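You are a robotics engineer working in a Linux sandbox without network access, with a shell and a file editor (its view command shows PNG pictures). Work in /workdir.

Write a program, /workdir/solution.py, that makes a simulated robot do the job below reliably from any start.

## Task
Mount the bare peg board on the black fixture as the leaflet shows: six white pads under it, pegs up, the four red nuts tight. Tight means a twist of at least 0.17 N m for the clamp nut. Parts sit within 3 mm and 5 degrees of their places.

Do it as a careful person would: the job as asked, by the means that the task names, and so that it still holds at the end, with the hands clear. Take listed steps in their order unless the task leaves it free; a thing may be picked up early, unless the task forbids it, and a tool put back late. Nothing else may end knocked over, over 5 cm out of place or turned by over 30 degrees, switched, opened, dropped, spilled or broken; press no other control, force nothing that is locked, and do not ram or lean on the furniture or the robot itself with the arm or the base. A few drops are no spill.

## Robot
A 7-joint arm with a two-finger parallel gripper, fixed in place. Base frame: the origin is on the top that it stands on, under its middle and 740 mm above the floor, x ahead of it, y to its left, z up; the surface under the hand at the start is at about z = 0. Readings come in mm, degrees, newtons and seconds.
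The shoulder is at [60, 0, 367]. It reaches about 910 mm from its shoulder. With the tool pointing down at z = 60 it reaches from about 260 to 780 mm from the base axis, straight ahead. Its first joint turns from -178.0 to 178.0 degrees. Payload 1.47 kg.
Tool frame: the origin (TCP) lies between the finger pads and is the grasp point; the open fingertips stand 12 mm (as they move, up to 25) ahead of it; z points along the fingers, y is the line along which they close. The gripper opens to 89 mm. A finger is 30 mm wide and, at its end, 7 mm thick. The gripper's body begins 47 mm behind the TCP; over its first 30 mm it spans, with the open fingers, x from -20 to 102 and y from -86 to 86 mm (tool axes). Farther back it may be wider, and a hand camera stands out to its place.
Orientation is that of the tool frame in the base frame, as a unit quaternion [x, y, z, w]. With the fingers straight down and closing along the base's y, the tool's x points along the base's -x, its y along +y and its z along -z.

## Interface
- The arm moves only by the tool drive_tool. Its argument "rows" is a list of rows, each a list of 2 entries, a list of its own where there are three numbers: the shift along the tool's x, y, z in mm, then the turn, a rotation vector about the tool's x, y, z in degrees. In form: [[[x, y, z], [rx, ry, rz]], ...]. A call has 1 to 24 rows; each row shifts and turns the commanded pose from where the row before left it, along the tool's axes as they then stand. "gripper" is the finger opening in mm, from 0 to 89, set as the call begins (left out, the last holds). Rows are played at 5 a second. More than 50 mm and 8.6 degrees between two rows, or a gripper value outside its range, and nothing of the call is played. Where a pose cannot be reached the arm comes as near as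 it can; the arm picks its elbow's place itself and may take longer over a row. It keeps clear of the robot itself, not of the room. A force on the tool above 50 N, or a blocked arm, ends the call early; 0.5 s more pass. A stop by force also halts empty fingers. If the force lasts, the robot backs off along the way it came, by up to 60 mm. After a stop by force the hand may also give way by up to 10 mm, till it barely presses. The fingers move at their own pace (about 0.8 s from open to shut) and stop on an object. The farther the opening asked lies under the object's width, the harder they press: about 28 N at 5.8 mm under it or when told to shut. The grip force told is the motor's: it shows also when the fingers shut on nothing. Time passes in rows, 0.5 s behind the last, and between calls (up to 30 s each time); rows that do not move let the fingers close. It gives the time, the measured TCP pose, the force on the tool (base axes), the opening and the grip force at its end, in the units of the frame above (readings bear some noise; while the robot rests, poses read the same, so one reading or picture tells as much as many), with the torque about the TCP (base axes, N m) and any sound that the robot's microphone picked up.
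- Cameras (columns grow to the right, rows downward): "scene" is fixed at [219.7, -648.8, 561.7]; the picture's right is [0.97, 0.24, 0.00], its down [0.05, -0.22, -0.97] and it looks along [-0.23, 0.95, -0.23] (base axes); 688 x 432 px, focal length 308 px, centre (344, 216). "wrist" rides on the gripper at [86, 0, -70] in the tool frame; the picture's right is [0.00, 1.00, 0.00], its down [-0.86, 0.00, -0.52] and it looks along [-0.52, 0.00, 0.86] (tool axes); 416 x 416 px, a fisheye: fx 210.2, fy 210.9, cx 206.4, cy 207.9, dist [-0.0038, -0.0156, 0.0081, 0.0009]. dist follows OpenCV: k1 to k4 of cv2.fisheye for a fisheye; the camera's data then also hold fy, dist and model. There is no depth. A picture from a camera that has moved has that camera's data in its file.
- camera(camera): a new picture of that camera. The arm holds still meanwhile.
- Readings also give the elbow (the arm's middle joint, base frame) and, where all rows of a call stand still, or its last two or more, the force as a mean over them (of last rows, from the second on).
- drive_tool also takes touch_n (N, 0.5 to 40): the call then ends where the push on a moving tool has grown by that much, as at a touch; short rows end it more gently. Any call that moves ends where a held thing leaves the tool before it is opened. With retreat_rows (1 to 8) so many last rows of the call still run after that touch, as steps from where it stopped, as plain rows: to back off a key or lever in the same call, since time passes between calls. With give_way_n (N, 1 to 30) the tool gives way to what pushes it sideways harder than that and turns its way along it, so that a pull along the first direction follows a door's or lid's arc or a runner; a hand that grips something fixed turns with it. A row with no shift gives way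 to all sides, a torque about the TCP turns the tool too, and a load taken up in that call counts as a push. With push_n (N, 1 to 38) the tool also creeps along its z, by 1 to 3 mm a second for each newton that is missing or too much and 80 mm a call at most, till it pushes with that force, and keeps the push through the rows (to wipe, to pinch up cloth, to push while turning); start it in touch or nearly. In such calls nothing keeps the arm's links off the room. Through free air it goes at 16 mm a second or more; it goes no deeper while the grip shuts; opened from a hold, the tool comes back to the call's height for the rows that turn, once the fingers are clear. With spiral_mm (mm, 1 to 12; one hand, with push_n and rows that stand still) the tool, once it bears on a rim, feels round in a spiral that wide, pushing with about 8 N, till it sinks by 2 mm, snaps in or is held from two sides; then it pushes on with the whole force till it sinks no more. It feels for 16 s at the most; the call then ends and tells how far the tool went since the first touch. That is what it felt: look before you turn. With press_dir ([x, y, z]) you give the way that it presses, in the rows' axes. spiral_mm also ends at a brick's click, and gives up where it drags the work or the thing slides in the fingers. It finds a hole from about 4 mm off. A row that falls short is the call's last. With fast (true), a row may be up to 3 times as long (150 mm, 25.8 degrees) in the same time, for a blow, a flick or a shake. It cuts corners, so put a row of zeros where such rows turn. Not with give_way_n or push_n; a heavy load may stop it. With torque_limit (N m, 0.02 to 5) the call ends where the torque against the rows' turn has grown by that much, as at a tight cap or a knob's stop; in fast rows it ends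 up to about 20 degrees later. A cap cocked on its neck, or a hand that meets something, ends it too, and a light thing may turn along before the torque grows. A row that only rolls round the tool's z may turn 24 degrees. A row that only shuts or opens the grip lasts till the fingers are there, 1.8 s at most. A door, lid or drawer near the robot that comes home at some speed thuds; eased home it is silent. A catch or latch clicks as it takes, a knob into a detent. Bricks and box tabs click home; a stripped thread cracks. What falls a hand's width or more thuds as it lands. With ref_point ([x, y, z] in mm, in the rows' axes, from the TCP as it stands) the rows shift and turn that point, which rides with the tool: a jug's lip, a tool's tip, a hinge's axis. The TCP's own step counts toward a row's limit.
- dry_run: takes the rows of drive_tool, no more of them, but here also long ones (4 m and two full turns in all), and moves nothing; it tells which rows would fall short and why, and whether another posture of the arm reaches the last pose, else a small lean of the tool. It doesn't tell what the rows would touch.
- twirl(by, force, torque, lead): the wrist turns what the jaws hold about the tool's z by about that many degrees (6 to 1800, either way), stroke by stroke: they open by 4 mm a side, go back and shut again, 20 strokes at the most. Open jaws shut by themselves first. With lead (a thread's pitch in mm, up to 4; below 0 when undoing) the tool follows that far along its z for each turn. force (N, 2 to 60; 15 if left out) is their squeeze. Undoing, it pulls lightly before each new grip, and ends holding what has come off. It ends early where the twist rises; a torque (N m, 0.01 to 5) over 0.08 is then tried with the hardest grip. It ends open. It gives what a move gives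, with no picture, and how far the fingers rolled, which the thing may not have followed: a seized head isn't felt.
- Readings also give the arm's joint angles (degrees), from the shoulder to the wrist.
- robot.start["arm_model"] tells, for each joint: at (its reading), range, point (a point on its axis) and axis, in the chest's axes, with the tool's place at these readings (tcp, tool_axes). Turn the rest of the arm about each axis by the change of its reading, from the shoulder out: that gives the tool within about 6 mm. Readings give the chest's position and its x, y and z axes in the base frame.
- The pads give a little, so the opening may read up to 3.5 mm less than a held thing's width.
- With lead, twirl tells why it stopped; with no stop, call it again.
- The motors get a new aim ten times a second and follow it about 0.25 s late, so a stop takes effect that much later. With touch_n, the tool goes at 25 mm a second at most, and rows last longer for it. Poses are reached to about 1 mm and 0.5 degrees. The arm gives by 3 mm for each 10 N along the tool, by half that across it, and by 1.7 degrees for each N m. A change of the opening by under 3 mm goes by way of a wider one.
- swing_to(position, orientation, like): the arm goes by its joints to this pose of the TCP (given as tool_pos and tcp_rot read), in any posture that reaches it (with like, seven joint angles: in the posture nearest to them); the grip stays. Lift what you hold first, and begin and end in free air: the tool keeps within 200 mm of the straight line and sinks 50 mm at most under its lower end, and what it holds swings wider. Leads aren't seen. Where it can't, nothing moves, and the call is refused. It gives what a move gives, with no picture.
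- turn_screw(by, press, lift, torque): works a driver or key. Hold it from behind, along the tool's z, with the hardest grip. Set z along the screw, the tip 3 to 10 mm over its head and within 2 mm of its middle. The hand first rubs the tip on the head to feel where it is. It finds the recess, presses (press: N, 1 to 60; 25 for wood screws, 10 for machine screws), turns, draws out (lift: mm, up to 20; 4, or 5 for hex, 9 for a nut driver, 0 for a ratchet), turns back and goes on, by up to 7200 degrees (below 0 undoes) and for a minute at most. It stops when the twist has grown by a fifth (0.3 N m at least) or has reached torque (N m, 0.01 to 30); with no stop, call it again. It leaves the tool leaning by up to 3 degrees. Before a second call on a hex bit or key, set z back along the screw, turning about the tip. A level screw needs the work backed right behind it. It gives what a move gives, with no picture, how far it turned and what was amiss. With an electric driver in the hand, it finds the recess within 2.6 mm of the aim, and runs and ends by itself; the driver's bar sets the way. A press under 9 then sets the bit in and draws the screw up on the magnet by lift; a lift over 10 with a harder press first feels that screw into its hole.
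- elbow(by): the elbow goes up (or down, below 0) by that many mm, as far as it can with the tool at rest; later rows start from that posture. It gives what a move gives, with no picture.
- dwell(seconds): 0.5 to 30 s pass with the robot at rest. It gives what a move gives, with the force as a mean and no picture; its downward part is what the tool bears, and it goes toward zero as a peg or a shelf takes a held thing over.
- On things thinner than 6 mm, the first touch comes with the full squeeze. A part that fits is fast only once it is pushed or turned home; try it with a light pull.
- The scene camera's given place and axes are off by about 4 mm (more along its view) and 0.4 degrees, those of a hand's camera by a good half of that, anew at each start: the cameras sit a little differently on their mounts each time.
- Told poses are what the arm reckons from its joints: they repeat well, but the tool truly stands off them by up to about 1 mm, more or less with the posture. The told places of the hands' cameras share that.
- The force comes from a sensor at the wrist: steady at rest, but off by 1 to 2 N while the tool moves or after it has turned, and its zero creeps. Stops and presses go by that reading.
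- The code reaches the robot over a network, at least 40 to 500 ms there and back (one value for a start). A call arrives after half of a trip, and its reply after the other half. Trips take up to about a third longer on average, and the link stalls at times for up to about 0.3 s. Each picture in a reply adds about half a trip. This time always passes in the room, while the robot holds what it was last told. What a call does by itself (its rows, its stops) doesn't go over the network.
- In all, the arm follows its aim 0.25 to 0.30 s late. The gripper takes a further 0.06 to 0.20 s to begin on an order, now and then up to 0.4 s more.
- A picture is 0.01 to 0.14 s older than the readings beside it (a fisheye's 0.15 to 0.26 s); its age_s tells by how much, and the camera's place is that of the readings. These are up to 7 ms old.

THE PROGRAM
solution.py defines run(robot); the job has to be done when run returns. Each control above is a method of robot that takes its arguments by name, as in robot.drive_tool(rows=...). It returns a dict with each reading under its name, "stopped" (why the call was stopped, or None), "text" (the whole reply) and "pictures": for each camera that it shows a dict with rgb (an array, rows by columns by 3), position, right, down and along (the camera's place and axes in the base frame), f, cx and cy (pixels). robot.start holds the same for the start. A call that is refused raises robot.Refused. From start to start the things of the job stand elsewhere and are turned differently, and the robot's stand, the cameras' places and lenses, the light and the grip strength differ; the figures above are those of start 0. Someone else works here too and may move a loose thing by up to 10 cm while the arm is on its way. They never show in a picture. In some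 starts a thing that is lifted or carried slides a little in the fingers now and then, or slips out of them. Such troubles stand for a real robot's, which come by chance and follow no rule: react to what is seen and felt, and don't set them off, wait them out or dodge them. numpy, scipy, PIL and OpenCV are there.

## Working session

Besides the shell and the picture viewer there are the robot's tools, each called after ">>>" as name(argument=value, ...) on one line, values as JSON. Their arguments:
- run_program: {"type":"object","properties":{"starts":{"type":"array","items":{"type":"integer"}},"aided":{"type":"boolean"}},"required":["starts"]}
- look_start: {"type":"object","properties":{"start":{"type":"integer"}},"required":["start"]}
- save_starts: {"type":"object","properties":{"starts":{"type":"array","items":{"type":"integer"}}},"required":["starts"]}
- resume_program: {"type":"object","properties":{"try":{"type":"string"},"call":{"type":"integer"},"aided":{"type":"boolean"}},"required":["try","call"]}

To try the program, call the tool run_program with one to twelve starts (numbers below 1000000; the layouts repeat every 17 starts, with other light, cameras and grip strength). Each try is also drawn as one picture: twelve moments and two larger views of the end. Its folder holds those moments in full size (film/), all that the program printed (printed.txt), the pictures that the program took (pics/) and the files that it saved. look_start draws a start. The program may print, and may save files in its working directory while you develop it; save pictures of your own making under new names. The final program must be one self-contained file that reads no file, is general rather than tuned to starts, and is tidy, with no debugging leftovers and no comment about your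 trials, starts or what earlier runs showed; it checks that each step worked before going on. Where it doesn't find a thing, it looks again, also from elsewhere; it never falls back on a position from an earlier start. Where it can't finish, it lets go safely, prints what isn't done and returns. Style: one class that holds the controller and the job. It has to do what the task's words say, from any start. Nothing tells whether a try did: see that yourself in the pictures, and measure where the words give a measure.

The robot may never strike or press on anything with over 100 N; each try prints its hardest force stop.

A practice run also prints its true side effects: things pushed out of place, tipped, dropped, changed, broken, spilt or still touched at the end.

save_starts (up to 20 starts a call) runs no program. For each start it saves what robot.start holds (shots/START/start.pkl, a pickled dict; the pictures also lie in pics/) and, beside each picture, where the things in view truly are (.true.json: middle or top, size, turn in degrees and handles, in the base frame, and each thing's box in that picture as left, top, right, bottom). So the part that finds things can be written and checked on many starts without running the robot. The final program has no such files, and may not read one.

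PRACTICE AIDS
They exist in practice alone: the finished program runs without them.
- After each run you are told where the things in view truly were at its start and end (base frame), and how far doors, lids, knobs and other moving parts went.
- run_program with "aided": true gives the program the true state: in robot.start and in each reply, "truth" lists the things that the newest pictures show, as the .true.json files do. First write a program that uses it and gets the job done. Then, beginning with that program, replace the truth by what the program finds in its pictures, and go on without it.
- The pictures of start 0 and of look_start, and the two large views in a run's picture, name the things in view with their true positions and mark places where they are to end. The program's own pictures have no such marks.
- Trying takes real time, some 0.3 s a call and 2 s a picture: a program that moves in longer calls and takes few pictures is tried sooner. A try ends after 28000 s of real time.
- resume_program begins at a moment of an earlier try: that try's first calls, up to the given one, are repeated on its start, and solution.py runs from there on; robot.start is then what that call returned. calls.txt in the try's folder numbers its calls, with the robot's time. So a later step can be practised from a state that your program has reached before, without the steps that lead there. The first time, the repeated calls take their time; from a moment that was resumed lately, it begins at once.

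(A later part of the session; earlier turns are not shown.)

```bash
cd /workdir; sed -n 460,920p solution.py
```

```text
                stances += [*between(start, goal, pace), goal]
        for first in range(0, len(stances), 24):
            part = stances[first:first + 24]
            stopped = self.read(self.robot.drive_tool(rows=self.rows(part), **options))
            miss = wrap(self.stance - part[-1])
            if stopped or length(miss[:3]) > 6 or length(miss[3:]) > 2:
                return False
            self.command = part[-1] + 0.3 * miss
        return True

    def hold(self, count, **options):
        """Play rows that stand still."""
        command = self.command
        if not self.read(self.robot.drive_tool(rows=[STILL] * count, **options)):
            self.command = command

    def settle(self):
        """Make the present pose the commanded one."""
        self.read(self.robot.swing_to(position=self.reply["tool_pos"], orientation=self.reply["tcp_rot"],
                                      like=self.reply["joint angles"]))

    def roll_to(self, stance):
        """Roll the upright hand back to a nearby stance in quick rows."""
        angle = wrap(stance[3] - self.command[3] - STROKE / 2) + STROKE / 2
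        count = int(abs(angle) // 23) + 1
        self.command = stance_of(self.command[:3], axes_of(self.command) @ spin(-angle))
        self.read(self.robot.drive_tool(rows=[[[0, 0, 0], [0, 0, -angle / count]]] * count + self.rows([stance])))

    def go_to_height(self, height, pace, **options):
        return self.follow([np.r_[self.command[:2], height, self.command[3:]]], pace, **options)

    def grip(self, width):
        self.hold(5, gripper=width)

    def release(self, width):
        """Open the fingers and draw them back."""
        self.held = None
        self.grip(width)
        self.follow([backed(self.command, 35)], 12)

    def rehearse(self, stances):
        """Whether the arm, in its present posture, can go through these stances."""
        picks = np.linspace(len(stances) - 1, 0, min(24, len(stances))).astype(int)[::-1]
        return "would fall short" not in self.robot.dry_run(rows=self.rows(stances[picks]))

    def routes(self, goal, width):
        """Clear ways to a goal, lowest first: back out, cross (directly or over the plate), go in."""
        for height in (55, 70, 85, 100, 125, 160, 200, 260, HIGH):
            out, over = (backed(s, max(0, height - s[2]) / -axes_of(s)[2, 2]) for s in (self.command, goal))
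            hub = np.r_[self.plate.centre[:2], height, azimuth(self.plate.centre), 0, 0]
            for corners in ([out, over], [out, hub, over]):
                crossing = np.vstack([between(a, b, 10) for a, b in zip(corners, corners[1:])])
                stances = np.vstack([crossing, between(over, goal, 10)])
                gaps = self.clearance(stances, width)
                least = min(5, gaps[-1] - 0.5) if over[2] == goal[2] else 5
                if gaps[:len(crossing)].min() > least and gaps.min() > -0.5 and np.isfinite(strain(stances[3:])).all():
                    yield corners + [goal], np.vstack([between(self.command, out, 30), stances])

    def travel(self, goal, width=None, onward=None):
        """Go to a stance from which the arm can also reach onward; tell whether it arrived."""
        wound = max(abs(self.reply["joint angles"][k]) for k in (2, 4)) > 60
        if wound and self.held is None and length(goal[:3] - self.position) > 150:
            self.unwind()
        for _, (corners, stances) in zip(range(3), self.routes(goal, width or self.width)):
            if self.rehearse(stances if onward is None else np.vstack([stances, onward])):
                options = {} if self.held else dict(gripper=width or self.width)
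                return self.follow(corners, 28 if self.held else 42, **options)
        return False

    def swing_over(self, point):
        """Rise above everything, then bring the camera over a point with the arm in its plain posture."""
        self.go_to_height(HIGH, 42)
        heading = azimuth(point)
        axes = axes_of(np.array([0, 0, 0, heading, 10, 0]))
        position = np.r_[point[:2] - (axes @ CAMERA)[:2], HIGH]
        try:
            return not self.read(self.robot.swing_to(
                position=position.tolist(), orientation=Rotation.from_matrix(axes).as_quat().tolist(),
                like=[float(heading), 0, 0, 125, 0, 55, 0]))
        except self.robot.Refused:
            return False

    def unwind(self):
        """Bring a wound-up arm back to its plain posture."""
        hub = np.r_[self.plate.centre[:2], 200, azimuth(self.plate.centre), 0, 0]
        for corners, _ in self.routes(hub, self.width):
            self.follow(corners, 42)
            self.swing_over(self.plate.centre)
            break

    def leave(self):
        """Put down whatever is held and take the hand out of the way."""
        if self.held and self.held.kind:
            with suppress(RuntimeError):
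                self.set_aside()
        if self.held:
            self.go_to_height(fingertip(self.width), 2, touch_n=3)
            self.release(self.width + 6)
        if self.plate and self.clutter is not None and self.position[2] < 150:
            self.travel(np.r_[self.plate.centre[:2], 200, azimuth(self.plate.centre), 0, 0], WIDE)

    # What stands where

    def at(self, place, height):
        """A place of the plate in the base frame."""
        return np.r_[(self.plate.centre + spin(self.plate.yaw) @ [*place, 0])[:2], height]

    def decks(self):
        """The plate, the block and the board."""
        solids = [solid(self.plate.centre, self.plate.yaw, PLATE, 0, PLATE[2])] + ([self.block] if self.block else [])
        if self.board and not (self.held and self.held.kind is None):
            sag = 4.5 + np.abs(self.board.axes[2, :2]) @ BOARD / 2
            face = self.board.centre[2]
            solids.append(solid(self.board.centre, yaw_of(self.board.axes), BOARD, face - sag, face + sag - 2))
        return solids

    def ground(self, points):
        """Where things would come to lie at these points."""
        level = points * [1, 1, 0]
        tops = [body.top * (distance(level + (body.top - 1) * UP, [body]) < 0) for body in self.decks()]
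        return level + np.max(tops, 0)[..., None] * UP

    def fittings(self):
        """The robot's foot and the kit, without the loose parts."""
        solids = [solid((0, 45), 0, (274, 350), 58, 100), post(SHOULDER, 66, 0, 420), post((-103, 175), 45, 0, 900)]
        solids += [post(self.at(place, 0), 3, 0, PIN_TOP if place in PINS else STUD_TOP) for place in PINS + STUDS]
        solids += [post(self.at(place, 0), PAD.radius, 0, PLATE[2] + PAD.height) for place in self.pads]
        solids += [post(self.at(place, 0), NUT.radius, 0, FACE_SEATED + NUT.height) for place in self.nuts]
        return solids + self.decks()

    def solids(self, without=None):
        return self.fittings() + [part.body for part in self.loose if part is not without]

    def cell(self, points):
        """Column and row of points in the chart."""
        return np.round((points[..., :2] - self.cells[0, 0, :2]) / CELL).astype(np.int32)

    def charted(self, layer, points):
        column, row = np.moveaxis(np.clip(self.cell(points), 0, len(self.cells) - 1), -1, 0)
        return layer[..., row, column]

    def shadows(self, eye, solids):
        """The cells of the table that solids hide from an eye."""
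        mask, ring = np.zeros(self.cells.shape[:2], np.uint8), circle(12)[:, :2]
        for body in solids:
            rim = body.centre + (np.sign(ring) * body.half + ring * (body.corner + 6 + eye[2] / 60)) @ body.axes.T
            heights = np.minimum([body.bottom, body.top], 0.9 * eye[2])
            cast = np.vstack([eye[:2] + (rim - eye[:2]) * eye[2] / (eye[2] - z) for z in heights])
            cv2.fillConvexPoly(mask, cv2.convexHull(self.cell(cast)), 1)
        return mask > 0

    def chart(self):
        """Chart as clutter all that is neither bare table nor a known thing.

        Small clutter counts as low. Wide clutter may be a leaning card or a wall, so it counts as rising
        steeply away from the plate, and views that later show the table beneath it do not clear it.
        """
        bare, other, hidden = np.zeros((3, *self.cells.shape[:2]), bool)
        solids = self.fittings() + self.traces
        for view in self.views:
            shadow = self.shadows(view.eye, solids)
            bare |= view.bare
            other |= view.seen & ~shadow
            hidden |= shadow & view.seen
        regions = cv2.connectedComponents(cv2.morphologyEx(np.uint8(bare | hidden & ~other), cv2.MORPH_CLOSE,
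                                                           np.ones((3, 3))))[1]
        blocked = np.uint8((regions == 0) | (regions != self.charted(regions, self.plate.centre)))
        if self.walls is None:
            wide = cv2.morphologyEx(blocked, cv2.MORPH_OPEN, cv2.getStructuringElement(cv2.MORPH_ELLIPSE, (19, 19)))
            outward = unit(self.cells - self.plate.centre * [1, 1, 0])
            depth = sum(8.0 * self.charted(wide, self.cells - back * outward) for back in range(4, 140, 8))
            self.walls = wide * (10 + 2 * depth)
        height = np.maximum(self.walls, blocked)
        self.clutter = CELL * (np.array([cv2.distanceTransform(np.uint8(height <= floor), cv2.DIST_L2, 5)
                                         for floor in np.r_[0, LAYERS[:-1]]]) - 0.5)

    def clearance(self, stances, width, without=None, load=True):
        """The least gap between the hand, with its load, and everything else at each stance."""
        balls = np.vstack([hand_balls(width)] + ([self.held.balls] if self.held and load else []))
        points = stances[:, None, :3] + balls[:, :3] @ axes_of(stances).transpose(0, 2, 1)
        heights = points[..., 2]
        clutter = np.hypot(np.maximum(self.charted(self.clutter, points), 0),
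                           np.maximum(heights - LAYERS[:, None, None], 0)).min(0)
        table = np.where(balls[:, 3] > 9, heights, np.inf)
        return (np.min([distance(points, self.solids(without)), clutter, table], 0) - balls[:, 3]).min(1)

    # Seeing

    def view_from(self, picture):
        """A picture with its camera's pose and a mask of the pixels that the hand does not cover."""
        rgb = picture["rgb"].astype(np.float32)
        view = Record(picture=picture, reply=self.reply, rgb=rgb, grey=rgb.mean(2), valid=np.zeros_like(rgb[..., 0]))
        view.valid[2:-2, 2:-2] = 1
        on_hand = picture.get("model") == "fisheye"
        if on_hand:
            row, column = np.indices(view.grey.shape)
            side = np.abs(column - picture["cx"])
            fingers = (row > 225) & (side > 0.92 * self.width - 14 - 0.12 * np.maximum(row - 240, 0))
            view.valid *= (np.hypot(side, row - picture["cy"]) < 222) & (row < 325) & ~fingers
        self.aim(view, self.mount * on_hand)
        return view

    @staticmethod
    def aim(view, mount):
        """Set a view's pose from the told one and a correction of the camera's mount."""
        axes = np.column_stack([view.picture[name] for name in ("right", "down", "along")])
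        view.eye, view.axes = view.picture["position"] + axes @ mount[:3], axes @ turn(mount[3:])

    def snap(self, camera="wrist"):
        self.hold(1)
        view = self.view_from(self.robot.camera(camera=camera)["pictures"][camera])
        if self.tint is not None:
            self.develop(view)
        return view

    def develop(self, view):
        """Add colour measures that are taken against the table, so that neither light nor shadow counts."""
        def detail(image, size, scale):
            base = (cv2.medianBlur(np.uint8(np.clip(image * scale + 60, 0, 255)), size) - 59.5) / scale
            return image - base, base

        smooth = cv2.GaussianBlur(view.rgb, (0, 0), 0.7) + 4
        red, green, blue = np.moveaxis(np.log(smooth), -1, 0)
        view.pale, view.red = blue - (red + green) / 2, red - green
        if self.tint is None:
            points, normals = outline(PLATE, 4, 0)
            around = np.vstack([points + normals * gap for gap in (25, 45, 65)]) @ spin(self.plate.yaw).T
            pixels = project(view, around + self.plate.centre * [1, 1, 0])
            self.tint = [np.median(sample(image, pixels)[sample(view.valid, pixels) > 0.9])
                         for image in (view.pale, view.red)]
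        view.pale, view.red = view.pale - self.tint[0], view.red - self.tint[1]
        view.table = (np.abs(view.pale + 0.025) < 0.075) & (np.abs(view.red - 0.02) < 0.08) & (view.valid > 0)
        view.level = np.median(view.grey[view.table] if view.table.sum() > 2000 else view.grey)
        bluish = detail((smooth[..., 2] - np.exp(self.tint[0]) * smooth[..., :2].mean(2)) / view.level, 17, 600)[0]
        bright, ground = detail((smooth.mean(2) - 4) / view.level, 11, 120)
        view.glints = np.float32(view.valid * (np.clip(bluish / 0.035, -1, 1)
                                               + np.clip(bright / 0.06, -1, 1) * (ground < 0.65)))

    def spot(self, view, kind):
        """The parts of one kind that lie flat on the table and show clearly in a view."""
        half, radius = min(400, 1.7 * view.eye[2]), kind.grip / 2 - 1.5
        points = grid(np.r_[view.eye[:2], kind.height / 2], np.eye(3), (half, half), 2)
        fittings, parts = self.fittings(), []
        for middle in blobs(view, colour_of(view, kind) * view.valid, points, radius):
            centre, contrast = dark_hole(view, np.r_[middle[:2], kind.hole], np.eye(3), 9)
            foot, span = centre * [1, 1, 0], length(view.eye - centre)
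            if span > 430 or contrast < 0.25 or length(foot[:2] - middle[:2]) > 8.5 or distance(foot, fittings) < 9:
                continue
            whole = sample(view.valid, project(view, centre + circle(12) * 9)).min() > 0.9
            if not whole or not in_sight(view.eye, centre, fittings, 2) or any(near(foot, p.foot) for p in parts):
                continue
            ring = middle + circle(36) * (radius + 17)
            pixels = project(view, ring)
            shown = (sample(view.valid, pixels) > 0.9) & in_sight(view.eye, ring * [1, 1, 0], fittings, 0)
            alone = sample(view.table, pixels)[shown].sum() / max(shown.sum(), 10)
            axis, yaw, clarity = -UP if any(near(foot, point) for point in self.inverted) else UP, 0, 1
            close = span < 190 and length((view.eye - centre)[:2]) > 35
            if kind is PAD and alone:
                axis = -UP if close and not shows_boss(view, centre) else UP
                face = centre - 3.2 * UP * (axis is UP)
                yaw, clarity = hexagon(view, face)
                white = np.percentile(sample(view.grey, project(view, face + circle(24) * 11)), 25)
                clarity *= white > 0.72 * np.median(sample(view.grey, pixels)[shown])
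            if alone > 0.93 and clarity > 0.0125 or alone > 0.6 and clarity > 0.022 and contrast > 0.42:
                parts.append(Record(kind=kind, foot=foot, middle=foot + UP * kind.height / 2, axis=axis, yaw=yaw,
                                    range=span, close=close, view=view, body=post(foot, kind.radius, 0, kind.height)))
        return parts

    def note(self, view):
        """Enter what a view shows of the bare table and of the loose parts."""
        pixels = project(view, self.cells)
        slant = length(self.cells[..., :2] - view.eye[:2]) / view.eye[2]
        wall = (slant > 0.8) * sample((view.pale > 0.025) & (view.grey < view.level), pixels)
        table = sample(view.table, pixels) - wall
        view.seen = (slant < (1.6 if view.eye[2] > HIGH else 0.9)) & (sample(view.valid, pixels) > 0.9)
        view.bare = view.seen & (cv2.morphologyEx(table, cv2.MORPH_OPEN, np.ones((3, 3))) > 0.5)
        self.views.append(view)
        if self.block is None:
            return
        close = cv2.erode(np.uint8(view.seen), np.ones((11, 11))) & (length(self.cells - view.eye) < 300)
        self.unseen &= (close == 0) | self.shadows(view.eye, [self.block])
        for part in self.spot(view, PAD) + self.spot(view, NUT):
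            if all(part.range < max(190, old.range) for old in self.loose if near(old.foot, part.foot)):
                self.enter(part)
        for part in self.loose:
            if part.view is not view and sample(view.table, project(view, part.middle + circle(8) * 7)).mean() > 0.8:
                if length(view.eye - part.middle) < 300 and in_sight(view.eye, part.middle, self.fittings(), 2):
                    self.forget(part.foot)
                    self.doubt(part.foot)

    def enter(self, part):
        self.forget(part.foot)
        self.loose.append(part)
        self.traces.append(part.body)

    def forget(self, point):
        self.loose = [part for part in self.loose if not near(part.foot, point)]

    def doubt(self, point):
        """A part has gone astray near this point, so the table round it counts as not yet searched."""
        self.unseen |= length(self.cells - point * [1, 1, 0]) < 130

    def look(self):
        view = self.snap()
        self.note(view)
        self.chart()
        return view

    def stand_before(self, point, ranges, twist=None):
        """Bring the camera to where it sees a point well, with the hand turned near twist; tell if it got there."""
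        twist = wrap(self.stance[3] - azimuth(self.stance)) / 2 if twist is None else twist
        options = np.array(list(product(ranges, range(-150, 151, 30), (10, 25, 40, -5, -20))), float)
        stances = np.zeros((len(options), 6))
        stances[:, 3], stances[:, 4] = azimuth(point) + options[:, 1], options[:, 2]
        axes = axes_of(stances)
        eyes = point - options[:, :1] * (axes @ SIGHT)
        stances[:, :3] = eyes - axes @ CAMERA
        cost = np.abs(options - [ranges[0], twist, 10]) @ [0.5, 0.3, 1.5] + strain(stances) / 100
        cost[(self.clearance(stances, WIDE) < 10) | ~in_sight(eyes, point + 28 * UP, self.fittings(), 0)] = np.inf
        return any(self.travel(stances[k], WIDE) for k in np.argsort(cost)[:4] if np.isfinite(cost[k]))

    def fit_plate(self, views, reaches, free_mount):
        """Fit the plate's outline, and with it the camera's mount if free; None if the edges disagree."""
        def edge(state):
            frame = spin(state[8])
            return points @ frame.T + [state[6], state[7], state[9]], normals @ frame.T

        def errors(state):
            outer, gaps = edge(state)[0], []
            for view, (pixels, across, sound) in zip(views, found):
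                self.aim(view, state[:6])
                gaps.append((np.sum((project(view, outer) - pixels) * across, 1) + state[10])[sound])
            return np.concatenate(gaps + [0.7 * (state - prior) / spread])

        points, normals = outline(PLATE, 6, 12)
        state = np.r_[self.mount, self.plate.centre[:2], self.plate.yaw, PLATE[2], 0]
        prior = np.r_[self.mount * (not free_mount), state[6:]]
        spread = np.r_[np.repeat([8, 1.5], 3) if free_mount else [1e-3] * 6, 1e3, 1e3, 1e3, 1, 0.5]
        for reach in reaches:
            found = []
            for view in views:
                self.aim(view, state[:6])
                outer, outward = edge(state)
                pixels, across, sound = dark_edges(view, outer, outward, reach)
                found.append((pixels, across, sound & (np.sum((view.eye - outer) * outward, 1) < 0)))
            state = least_squares(errors, state, loss="soft_l1", f_scale=reach / 16, x_scale=np.minimum(spread, 1)).x
        gaps = errors(state)[:-len(state)]
        if len(gaps) < 40 * len(views) or np.median(np.abs(gaps)) > 0.6:
            return None
        return Record(centre=np.r_[state[6:8], PLATE[2]], yaw=state[8], mount=state[:6])

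    # Finding the kit

    def survey(self):
        """Find the plate, calibrate the camera on it, and find the board and the parts that show so far."""
        high = [self.find_plate()]
        self.cells = grid(self.plate.centre * [1, 1, 0], np.eye(3), (EXTENT, EXTENT), CELL)
        self.unseen = length(self.cells - self.plate.centre) < 420
        self.develop(high[0])
        self.chart()
        for twist in (120, -120):
            stance = np.array([0, 0, HIGH, azimuth(self.plate.centre) + twist, 10, 0])
            stance[:2] = (self.plate.centre - axes_of(stance) @ CAMERA)[:2]
            if self.travel(stance, WIDE):
                high.append(self.snap())
        self.calibrate(high)
        self.review(high)
        close = []
        for twist, place, span in ((-120, (40, -50), 225), (-60, (-70, 30), 185), (0, (70, 30), 200),
                                   (0, (-50, -55), 175), (60, (70, -50), 185), (120, (-60, 0), 225)):
            if self.stand_before(self.at(place, 0), (span, span + 35), twist):
                close.append(self.snap())
        if len(close) < 4:
            raise RuntimeError("too few views of the fixture")
        self.calibrate(close)
        self.review(high + close)
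        self.find_board(high)
        self.review(high + close)

    def find_plate(self):
        """Find the plate, look at it from above and return that view."""
        views = [self.view_from(picture) for picture in self.robot.start["pictures"].values()]
        for heading in (0, 60, -60, 120, -120, None):
            found = [entry for view in views for entry in dark_rectangles(view, PLATE, (250, 0), 750, 6)]
            for score, centre, _ in sorted(found, key=lambda entry: -entry[0])[:2]:
                if score > 0.45 and self.swing_over(centre):
                    self.grip(WIDE)
                    above = self.snap()
                    _, centre, yaw = dark_rectangles(above, PLATE, centre, 260, 4)[0]
                    self.plate = Record(centre=centre, yaw=yaw)
                    self.plate = self.fit_plate([above], (10, 4), False)
                    if self.plate:
                        return above
            if heading is not None and self.swing_over(SHOULDER + spin(heading) @ [400, 0, 0]):
                views = [self.snap("scene"), self.snap()]
        raise RuntimeError("the fixture is not to be seen")

    def calibrate(self, views):
        """Settle the plate's place and the camera's mount together."""
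        plate = self.fit_plate(views, (14, 8, 4, 4), True)
        if plate is None:
            raise RuntimeError("the views of the fixture disagree")
        self.plate, self.mount = plate, plate.mount

    def review(self, views):
        """Read these views anew with what is known now."""
        self.views, self.walls = [], None
        for view in views:
            self.aim(view, self.mount)
            self.note(view)
        self.chart()

    def find_board(self, views):
        """Look closely at each dark block with table all round it until the board's pattern shows over one."""
        points = grid(np.r_[self.plate.centre[:2], 0.8 * BLOCK[2]], np.eye(3), (520, 520), 4)
        scores = []
        for view in views:
            pixels = project(view, points)
            dark = (view.pale > 0.12) & (view.grey < 0.75 * view.level)
            valid, dark, table = (sample(mask * view.valid, pixels) for mask in (1, dark, view.table))
            scores.append(ring_mean(dark, 0, 45, 4) * ring_mean(table, 100, 125, 4)
                          / np.maximum(ring_mean(valid, 100, 125, 4), 0.6))
        score = np.max(scores, 0) * (distance(points, self.fittings()) > 90)
        for _ in range(3):
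            centre = np.r_[points[peak(score)][:2], FACE_ON_BLOCK]
            score[length(points - centre) < 100] = 0
            if self.view_board(Record(centre=centre, axes=np.eye(3))):
                self.block = solid(self.board.centre, yaw_of(self.board.axes), np.add(BLOCK, 2), 0, BLOCK[2])
                return
        raise RuntimeError("the board is not to be seen")

    # Loose parts

    def in_view(self, kind, point):
        """The part near a point that the camera has seen from where it stands now, if any."""
        fresh = [part for part in self.loose if part.kind is kind and part.view.reply is self.reply]
        return next((part for part in fresh if near(part.foot, point)), None)

    def votes(self, view, kind):
        """Per pixel: 1 for this kind's colour, -1 for any other, 0 where the hand or a known part of it shows."""
        votes = np.float32(view.valid * (2 * colour_of(view, kind) - 1))
        mounted = [self.at(place, PLATE[2] + 7) for place in self.pads] if kind is PAD else [
            self.at(place, FACE_SEATED + 8) for place in self.nuts]
        for middle in mounted + [part.middle for part in self.loose if part.kind is kind]:
            cv2.fillConvexPoly(votes, silhouette(view, middle, UP, (kind.radius + 2, kind.height + 3)), 0, shift=3)
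        return votes

    def inspect(self, kind, point, axis=UP):
        """Look round a point for parts of this kind, also for one that is tipped over or off the table.

        Of the two ends of a tipped part, the one nearer to axis counts as its top.
        """
        if not self.stand_before(self.ground(point), (200, 250)):
            return
        view = self.look()
        if self.in_view(kind, point):
            return
        points = self.ground(grid(point, np.eye(3), (130, 130), 2)) + 10 * UP
        strays = [middle for middle in blobs(view, self.votes(view, kind) > 0, points, kind.grip / 2 - 1.5)
                  if self.charted(self.clutter[1], middle) > 15 and not any(near(middle, d) for d in self.decoys)]
        for guess in strays[:2]:
```

```bash
cd /workdir; sed -n 920,1360p solution.py
```

```text
        for guess in strays[:2]:
            views = [self.look() for shift in circle(3) * 60 if self.stand_before(guess + shift, (150, 190, 230))]
            if len(views) < 2 or any(near(part.foot, guess) for part in self.loose):
                continue
            middle, top, score = fit_cylinder(views, [self.votes(view, kind) for view in views], guess, kind.bulk)
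            foot = self.ground(middle)
            if score < 0.12 or not 2 < middle[2] - foot[2] < 32:
                self.decoys.append(guess)
                continue
            top = top if top @ (axis + 0.2 * UP) > 0 else -top
            self.enter(Record(kind=kind, foot=foot, middle=middle, axis=top, yaw=None, range=190, close=True,
                              view=views[-1], body=post(foot, kind.radius + 2, 0, middle[2] + kind.radius)))
            return

    def grasps(self, part):
        """The best few ways to grip a part, as (cost, stance, opening); off-centre only where it is hemmed in."""
        return self.grasps_at(part, (0,)) or self.grasps_at(part, (-9, -5, 5, 9))

    def grasps_at(self, part, offsets):
        """Ways to grip a part so that it can be set upright, with the fingers slid along it by one of the offsets."""
        kind, tipped = part.kind, abs(part.axis[2]) < 0.95
        if tipped:
            headings, skews = np.degrees(np.arctan2(part.axis[1], part.axis[0])) + np.array([0, 180]), (0, -15, 15)
        elif kind is PAD and part.yaw is not None:
            headings, skews = part.yaw + kind.headings, (0, -10, 10, -20, 20)
        else:
            headings, skews = range(0, 360, 15), (0,)
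        leans = (0, 12, -12) if any(offsets) else (0, 12, -12, 22, -22, 32, -32, 42, -40, 52)
        options = np.array([option for option in product(headings, skews, leans, offsets)
                            if option[2] * option[3] <= 60], float)
        stances = np.zeros((len(options), 6))
        stances[:, 3], stances[:, 4] = options[:, 0] + options[:, 1], options[:, 2]
        axes, tip, lean = axes_of(stances), fingertip(kind.grip), np.radians(options[:, 2])
        righted, tilt = righting(part.axis @ axes)
        shift = 8 * np.sign(lean) * (np.abs(righted - options[:, 2]) > 60)
        ahead = tip * np.sin(lean) - 15 * np.clip(options[:, 2] / 35, -1, 1) * np.cos(lean) + shift - options[:, 3]
        stances[:, :2] = part.middle[:2] - ahead[:, None] * unit(axes[:, :2, 0])
        floor = max(part.foot[2], part.middle[2] - (kind.radius if tipped else kind.height / 2))
        stances[:, 2] = floor + np.where(lean, 2, kind.tip_height) + tip * np.cos(lean) + 15 * np.abs(np.sin(lean))
        hovers = backed(stances, 45)
        change = np.abs(wrap(stances[:, 3] - self.stance[3]))
        away = length(hovers[:, :3] - self.position) + change / 2 + np.abs(stances[:, 4] - self.stance[4])
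        cost = (np.maximum(strain(stances), strain(hovers)) / 20 + away / 100 - 15 * (away < 12) + 3 * tilt
                + 40 * options[:, 2:].any(1) + np.abs(options[:, 1:]) @ [4, 0.5, 1]
                - 1000 * (part.axis is not UP))
        missed = [stance for foot, stance in self.misses if near(foot, part.foot)]
        for stance in missed:
            cost += 45 * (length(wrap(stances[:, 3:] - stance[3:])) < 25)
        usable = np.flatnonzero(np.isfinite(cost) & (len(missed) < 6))
        found = []
        for spare in (14, 8) if len(usable) else ():
            opening = spare + (2 * kind.radius if part.yaw is None else kind.grip)
            gap = np.min([self.clearance(backed(stances[usable], back), opening, part) for back in (0, 15, 30, 45)], 0)
            found += [(cost[k] - 2 * min(free, 7) - spare, stances[k], opening)
                      for k, free in zip(usable, gap) if free > 0]
        return sorted(found, key=lambda grasp: grasp[0])[:3]

    def plans(self, kind):
        plans = [(*grasp, part) for part in self.loose if part.kind is kind for grasp in self.grasps(part)]
        return sorted(plans, key=lambda plan: plan[0])

    def search(self, kind):
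        """Look over what is not yet searched, then closely over all the table, until a part can be gripped."""
        for closely in (False, True):
            for _ in range(24):
                room = self.unseen & (self.clutter[1] > 15) & (distance(self.cells + 70 * UP, self.fittings()) > 0)
                if room.sum() < 30:
                    break
                away = length(self.cells - self.plate.centre) + length(self.cells - self.position) / 2
                target = self.cells[peak(cv2.blur(np.float32(room), (25, 25)) * room * np.exp(-away / 200))]
                self.unseen &= length(self.cells - target) > 50
                roomy = self.cells[self.clutter[1] > 100]
                lookout = roomy[length(roomy - target).argmin()]
                if closely:
                    self.inspect(kind, lookout)
                elif self.stand_before(self.ground(lookout), (200, 250)):
                    self.look()
                if self.plans(kind):
                    return
            self.unseen, self.decoys = length(self.cells - self.plate.centre) < 450, []
        raise RuntimeError(f"no {kind.name} is to be found within reach")

    def last_look(self, part, stance, opening):
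        """See a part from close by just before it is gripped; return that sighting, if any."""
        if part.view.reply is not self.reply or not part.close:
            if part.yaw is None:
                self.forget(part.foot)
                self.inspect(part.kind, part.foot, part.axis)
            elif (self.travel(backed(stance, 45), opening, stance) if -15 < stance[4] < 35 and part.axis is UP
                  and not any(near(foot, part.foot) for foot, _ in self.misses)
                  else self.stand_before(part.foot + 50 * unit((part.foot - SHOULDER) * [1, 1, 0]), (150, 175))):
                self.look()
        return self.in_view(part.kind, part.foot)

    def pick(self, kind):
        """Grip the handiest loose part, or search for one; remember a try that fails."""
        plans = self.plans(kind)
        if not plans:
            return self.search(kind)
        _, stance, opening, part = plans[0]
        seen = self.last_look(part, stance, opening)
        for _, stance, opening in self.grasps(seen)[:2] if seen else ():
            if self.travel(backed(stance, 45), opening, stance):
                if self.close_on(seen, stance, opening):
                    self.misses = [miss for miss in self.misses if not near(miss[0], part.foot)]
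                    return self.forget(seen.foot)
                break
            self.misses.append((part.foot, stance))
        self.misses.append((part.foot, stance))
        self.forget(part.foot)
        self.astray = Record(point=part.foot, axis=part.axis)

    def close_on(self, part, stance, opening):
        """Go down round a part and shut the fingers; tell whether they hold it by its flanks."""
        kind = part.kind
        if self.follow([stance], 3, touch_n=5):
            self.grip(0)
            if kind.grip - 1.5 < self.width < 2 * kind.radius + 1.5:
                middle, axis = (part.middle - self.position) @ self.axes * [1, 0, 1], part.axis @ self.axes
                ready = part.axis is UP and not stance[4] and abs(middle[0]) < 3 and self.width < kind.square
                rim = middle + circle(8) * (kind.radius - 6)
                balls = np.c_[rim, np.full(8, 7.5)] if ready else np.r_[middle, kind.radius + 1][None]
                self.held = Record(kind=kind, grip=kind.grip, middle=middle, axis=axis, ready=ready, balls=balls)
                return True
        self.release(opening)
        return False

    def held_slide(self):
        """How far the held part has slid toward the fingertips, judged by its bore; None if that is too far."""
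        kind = self.held.kind
        expected = self.position + self.axes @ (self.held.middle - (kind.hole - kind.height / 2) * UP)
        centre, contrast = dark_hole(self.snap(), expected, self.axes, 7)
        sound = self.held and contrast > 0.25 and length(centre - expected) < 3.5
        return (centre - expected) @ self.axes[:, 0] if sound else None

    def set_aside(self):
        """Put the held part down on a free spot, as near to upright as the hand can lean."""
        held, spots = self.held, self.cells[::5, ::5].reshape(-1, 3)
        opening = 2 * held.kind.radius + 10
        room = np.minimum(self.charted(self.clutter[0], spots), distance(spots + 10 * UP, self.solids()))
        reach = length(spots[:, :2] - SHOULDER[:2])
        good = (room > 40) & (reach > 300) & (reach < 640)
        spots, room = spots[good], room[good]
        lean, tilt = righting(held.axis)
        rest = np.abs([np.sin(np.radians(tilt)), np.cos(np.radians(tilt))]) @ [held.kind.radius, held.kind.height / 2]
        order = np.argsort(length(spots - self.position) - 6 * np.minimum(room, 75))[:60:3]
        for spot, twist in product(spots[order], (wrap(self.stance[3] - azimuth(self.stance)), 0, 50, -50, 100, -100)):
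            stance = np.r_[spot[:2], rest, azimuth(spot) + twist, lean, 0]
            axes = axes_of(stance)
            stance[:3] -= axes @ held.middle
            stance[2] = max(stance[2], 15 * abs(axes[2, 0]) - fingertip(held.grip) * axes[2, 2])
            above = shifted(stance, 25 * UP)
            if strain(stance) < 140 and self.clearance(stance[None], opening, load=False) > 4:
                if self.travel(above, onward=stance):
                    self.go_to_height(stance[2] - 5, 1.4, touch_n=3)
                    if self.held and self.position[2] < stance[2] + 10:
                        self.release(opening)
                        self.astray = Record(point=spot, axis=axes @ held.axis)
                if not self.held:
                    return
        raise RuntimeError(f"there is no room to put a {held.kind.name} down")

    def fetch(self, kind):
        """End with a part of this kind held upright and square."""
        for _ in range(40):
            if self.astray:
                astray, self.astray = self.astray, None
                self.inverted = [astray.point] if astray.axis[2] < -0.5 else []
                if self.width < kind.grip:
                    self.release(kind.grip + 14)
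                self.inspect(kind, astray.point, astray.axis)
                self.doubt(astray.point)
            elif not self.held:
                self.pick(kind)
            elif self.held.ready:
                return
            else:
                self.set_aside()
        raise RuntimeError(f"no {kind.name} could be gripped")

    def stance_on(self, kind, place, height):
        """The upright stance over a post whose heading leaves most room and suits the wrist."""
        point = self.at(place, height)
        stances = np.array([[*point, self.plate.yaw + heading, 0, 0] for heading in kind.headings])
        room = np.minimum(self.clearance(stances, kind.grip + 12, load=False), 1)
        cost = np.abs(wrap(stances[:, 3] - azimuth(point) - kind.twist)) + strain(stances) / 100 - 50 * room
        return stances[cost.argmin()]

    def feel_down(self, kind, stance):
        """Lower the held part to a stance, feeling round for the bore where it catches; tell whether it is down.

        A nut that slides past the start of the thread is upside down.
        """
        self.go_to_height(stance[2] - 6, 1.4, touch_n=6)
        for _ in range(3):
            if self.held and self.position[2] > stance[2] + kind.slack:
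                if not self.read(self.robot.drive_tool(rows=[STILL] * 3, push_n=8, spiral_mm=4)):
                    self.settle()
        if self.held and kind is NUT and self.position[2] < stance[2] - kind.slack:
            self.held.axis = -self.held.axis
        return self.held and abs(self.position[2] - stance[2]) < kind.slack and near(self.position, stance[:3])

    def thread_on(self, kind, place):
        """Fetch a part and slide it down a pin or stud."""
        top = PIN_TOP if place in PINS else STUD_TOP
        for _ in range(6):
            self.fetch(kind)
            stance = self.stance_on(kind, place, kind.seat + self.held.middle[2] + kind.height / 2)
            stance = shifted(stance, -self.held.middle[0] * axes_of(stance)[:, 0])
            above = shifted(stance, (top - kind.seat + 10) * UP)
            slide = self.held_slide() if self.travel(above, onward=stance) else None
            if slide is not None:
                if self.go_to_height(above[2] + slide - 4, 10) and self.feel_down(kind, shifted(stance, slide * UP)):
                    return
                self.go_to_height(above[2], 6)
            if self.held:
                self.held.ready = False
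        raise RuntimeError(f"a {kind.name} does not go on")

    # The steps of the leaflet

    def overview(self, span=200):
        if not self.stand_before(self.plate.centre, (span, span + 40), 0):
            raise RuntimeError("there is no way to look at the fixture")
        return self.look()

    def pad_sits(self, view, place):
        """Whether a pad is at this place with its flats turned as the leaflet shows."""
        centre = self.at(place, PLATE[2] + 10)
        top, around = (np.median(sample(view.grey, project(view, centre + circle(24) * r))) for r in (13.5, 23))
        fits = [hexagon(view, middle) for middle in grid(centre, np.eye(3), (2.5, 2.5), 0.5).reshape(-1, 3)]
        yaw, _ = max(fits, key=lambda fit: fit[1])
        return top > 1.6 * around and abs(wrap(yaw - self.plate.yaw, 60)) < 3.5

    def mount_pads(self):
        """Mount the middle pads, then the corner pads; one that does not sit is taken off and mounted again."""
        for places in (PINS, PINS + STUDS):
            for _ in range(8):
                for place in [place for place in places if place not in self.pads]:
                    self.thread_on(PAD, place)
                    self.pads.append(place)
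                    self.release(PAD.grip + 12)
                view = self.overview()
                amiss = [place for place in self.pads if not self.pad_sits(view, place)]
                if not amiss:
                    break
                self.pads.remove(amiss[0])
                self.astray = Record(point=self.at(amiss[0], 0), axis=UP)
            else:
                raise RuntimeError("the pads do not sit as the leaflet shows")

    def locate_board(self, view, guess, reach):
        """Measure the board's pose, searching ever wider round a guess; tell whether it shows."""
        searches = [((0,), (0,), range(-6, 7, 2)), ((0,), (0,), range(-90, 90, 3)),
                    ((0, -20, -40), (0, -8, 8), range(-30, 31, 4))]
        for lifts, tilts, turns in searches[1:] if reach > 20 else searches[:1]:
            frames = [guess.axes @ turn((x, y, 0)) @ spin(yaw) for x, y, yaw in product(tilts, tilts, turns)]
            matches = [match_board(view, guess.centre + lift * UP, axes, reach) for lift in lifts for axes in frames]
            matches.sort(key=lambda match: -match[0])
            board = max((fit_board(view, *match[1:]) for match in matches[:len(matches) // 40 + 1]),
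                        key=lambda fit: fit.score)
            if board.score > 0.42:
                self.board = board
                return True
        return False

    def view_board(self, guess):
        """Look for the board near a guess from several sides; return the view that shows it, if any."""
        for span, twist in ((190, 0), (230, 60), (230, -60)):
            if self.stand_before(guess.centre, (span, span + 40, span + 80), twist):
                view = self.snap()
                if self.locate_board(view, guess, 120):
                    return view
        return None

    def recheck_board(self):
        view = self.view_board(self.board)
        if view is None:
            raise RuntimeError("the board is not to be seen")
        return view

    def board_seat(self, view):
        """The board's pose on the pads, judged by the plate's outline in the same view where that shows."""
        plate = self.fit_plate([view], (4, 3), False)
        if plate is None or length(plate.centre - self.plate.centre) > 3 or abs(plate.yaw - self.plate.yaw) > 1.2:
            plate = self.plate
        yaw = yaw_of(self.board.axes)
        return Record(centre=np.r_[plate.centre[:2], FACE_SEATED], axes=spin(yaw + wrap(plate.yaw - yaw, 180)))

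    def board_sits(self, view):
        seat = self.board_seat(view)
        corners = grid(0, np.eye(3), (84, 56), 56).reshape(-1, 3)
        errors = self.board.centre - seat.centre + corners @ (self.board.axes - seat.axes).T
        return length(errors[:, :2]).max() < 3 and np.abs(errors[:, 2]).max() < 2.5

    @staticmethod
    def board_grasp(board, side):
        """The stance that dips a corner of each leaning finger into two holes of an outer row."""
        frame = board.axes @ spin(side)
        axes = frame @ axes_of(np.array([0, 0, 0, 0, 25.0, 0]))
        corner = board.centre + frame @ [-5.7 - (56 if side % 180 else 84), 0, -2.5]
        return stance_of(corner - axes @ [-15, 0, fingertip(BOARD_GRIP)], axes)

    def grip_board(self, seat):
        """Take the board by the side from which the arm can best carry it; tell whether it is held."""
        def effort(side):
            ends = [shifted(self.board_grasp(board, side), 12 * UP) for board in (self.board, seat)]
            way = between(*ends, 20)
            return strain(way).max() + 40 * (side % 180 > 0) + 1000 * (self.clearance(way, 44).min() < 1)

        for side in sorted(range(0, 360, 90), key=effort)[:2]:
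            stance = self.board_grasp(self.board, side)
            onward = between(shifted(stance, 12 * UP), self.board_grasp(seat, side), 60)
            if effort(side) < 1000 and self.travel(shifted(stance, 30 * UP), 44, onward=onward):
                break
        else:
            raise RuntimeError("the board is out of reach")
        before = self.board.centre
        if not self.locate_board(self.snap(), self.board, 12) or length(self.board.centre - before) > 8:
            return False
        stance, normal = self.board_grasp(self.board, side), self.board.axes[:, 2]
        self.follow([shifted(stance, 5 * normal)], 10)
        self.follow([shifted(stance, -9 * normal)], 0.62, touch_n=1)
        if (stance[:3] - self.position) @ normal > 1.5:
            self.grip(0)
            if abs(self.width - BOARD_GRIP) < 2.5:
                points = grid(self.board.centre - 2 * UP, self.board.axes, (108, 81), 27).reshape(-1, 3)
                balls = np.c_[(points - self.position) @ self.axes, np.full(len(points), 3)]
                self.held = Record(kind=None, grip=self.width, balls=balls)
                return True
        self.drop_board()
        return False

    def drop_board(self):
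        self.held = self.astray = None
        self.grip(44)
        self.go_to_height(self.position[2] + 30, 5)

    def carry_board(self, goal, pace, **options):
        """Move the held board to a pose, keeping track of where it is; tell whether it arrived."""
        offset, relative = (self.board.centre - self.position) @ self.axes, self.axes.T @ self.board.axes
        axes = goal.axes @ relative.T
        stance = stance_of(goal.centre - axes @ offset, axes)
        arrived = self.follow([stance], pace, **options)
        self.board = Record(centre=self.position + self.axes @ offset, axes=self.axes @ relative)
        return arrived and self.held is not None

    def set_board(self, seat):
        """Lift the held board, carry it over the studs, line it up by sight and lower it on to the pads."""
        def over(board, height):
            return Record(centre=np.r_[board.centre[:2], height], axes=spin(yaw_of(board.axes)))

        on_studs = length(self.board.centre[:2] - seat.centre[:2]) < 6
        height = self.board.centre[2] + 6 if on_studs else FACE_ON_BLOCK + 14
        if not (self.carry_board(over(self.board, height), 2) and self.carry_board(over(seat, height), 12)):
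            return
        for height in (min(height, STUD_TOP + 10), FACE_SEATED + 9):
            view = self.snap()
            if not (self.held and self.locate_board(view, self.board, 9)):
                return
            seat = self.board_seat(view)
            if not (self.carry_board(over(seat, self.board.centre[2]), 3)
                    and self.carry_board(over(seat, height), 1.5, touch_n=3)):
                return
        self.carry_board(over(seat, FACE_SEATED - 4), 0.7, touch_n=3)

    def mount_board(self):
        self.recheck_board()
        self.traces.append(self.decks()[-1])
        for _ in range(8):
            yaw = yaw_of(self.board.axes)
            seat = Record(centre=self.at((0, 0), FACE_SEATED), axes=spin(yaw + wrap(self.plate.yaw - yaw, 180)))
            if self.grip_board(seat):
                self.set_board(seat)
                if self.held:
                    self.go_to_height(self.position[2] - 60, 1, touch_n=2)
                self.drop_board()
            if self.board_sits(self.recheck_board()):
                return
        raise RuntimeError("the board does not seat on the pads")

    def tighten(self):
        """Run the held nut down its stud; tell whether the twist stopped it.

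        The strokes keep the wrist well off its stops, and the fingertips sink with the nut but stay clear of the pegs.
        """
        self.held, start, bottom = None, self.command.copy(), NUT.seat
        self.grip(NUT.grip + 10)
        for _ in range(20):
            start[2] = max(bottom, FACE_SEATED) + 7 + fingertip(NUT.grip)
            self.roll_to(start)
            stopped = self.read(self.robot.twirl(by=STROKE, force=15, torque=NUT_TORQUE, lead=THREAD_PITCH))
            if "rose to the torque" in (stopped or ""):
                return True
            bottom -= THREAD_PITCH * self.reply["fingers rolled"] / 360
            if stopped:
                self.grip(NUT.grip + 10)
        return False

    def nut_is_down(self):
        """Feel with shut fingers whether the top of the nut under them is as low as on a clamped board."""
        self.grip(0)
        top = FACE_SEATED + NUT.height + fingertip(0)
        self.go_to_height(top + 9, 12)
        self.go_to_height(top - 4, 0.8, touch_n=2)
        error = self.position[2] - top
        self.release(WIDE)
        return abs(error) < 2.5

    def mount_nuts(self):
        for place in STUDS:
            for _ in range(3):
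                self.thread_on(NUT, place)
                tight = self.tighten()
                self.release(NUT.grip + 14)
                if tight:
                    break
                self.astray = Record(point=self.position, axis=UP)
            self.nuts.append(place)
            if not (tight and self.nut_is_down()):
                raise RuntimeError("a nut does not clamp the board")

    def check_result(self):
        view = self.recheck_board()
        if not self.board_sits(view):
            raise RuntimeError("the board has left its seat")
        for place in STUDS:
            top = self.at(place, FACE_SEATED + NUT.height) + circle(16) * 8
            if sample(colour_of(view, NUT), project(view, top)).mean() < 0.5:
                raise RuntimeError("a nut is missing")


def run(robot):
    PegBoardJob(robot).run()
```

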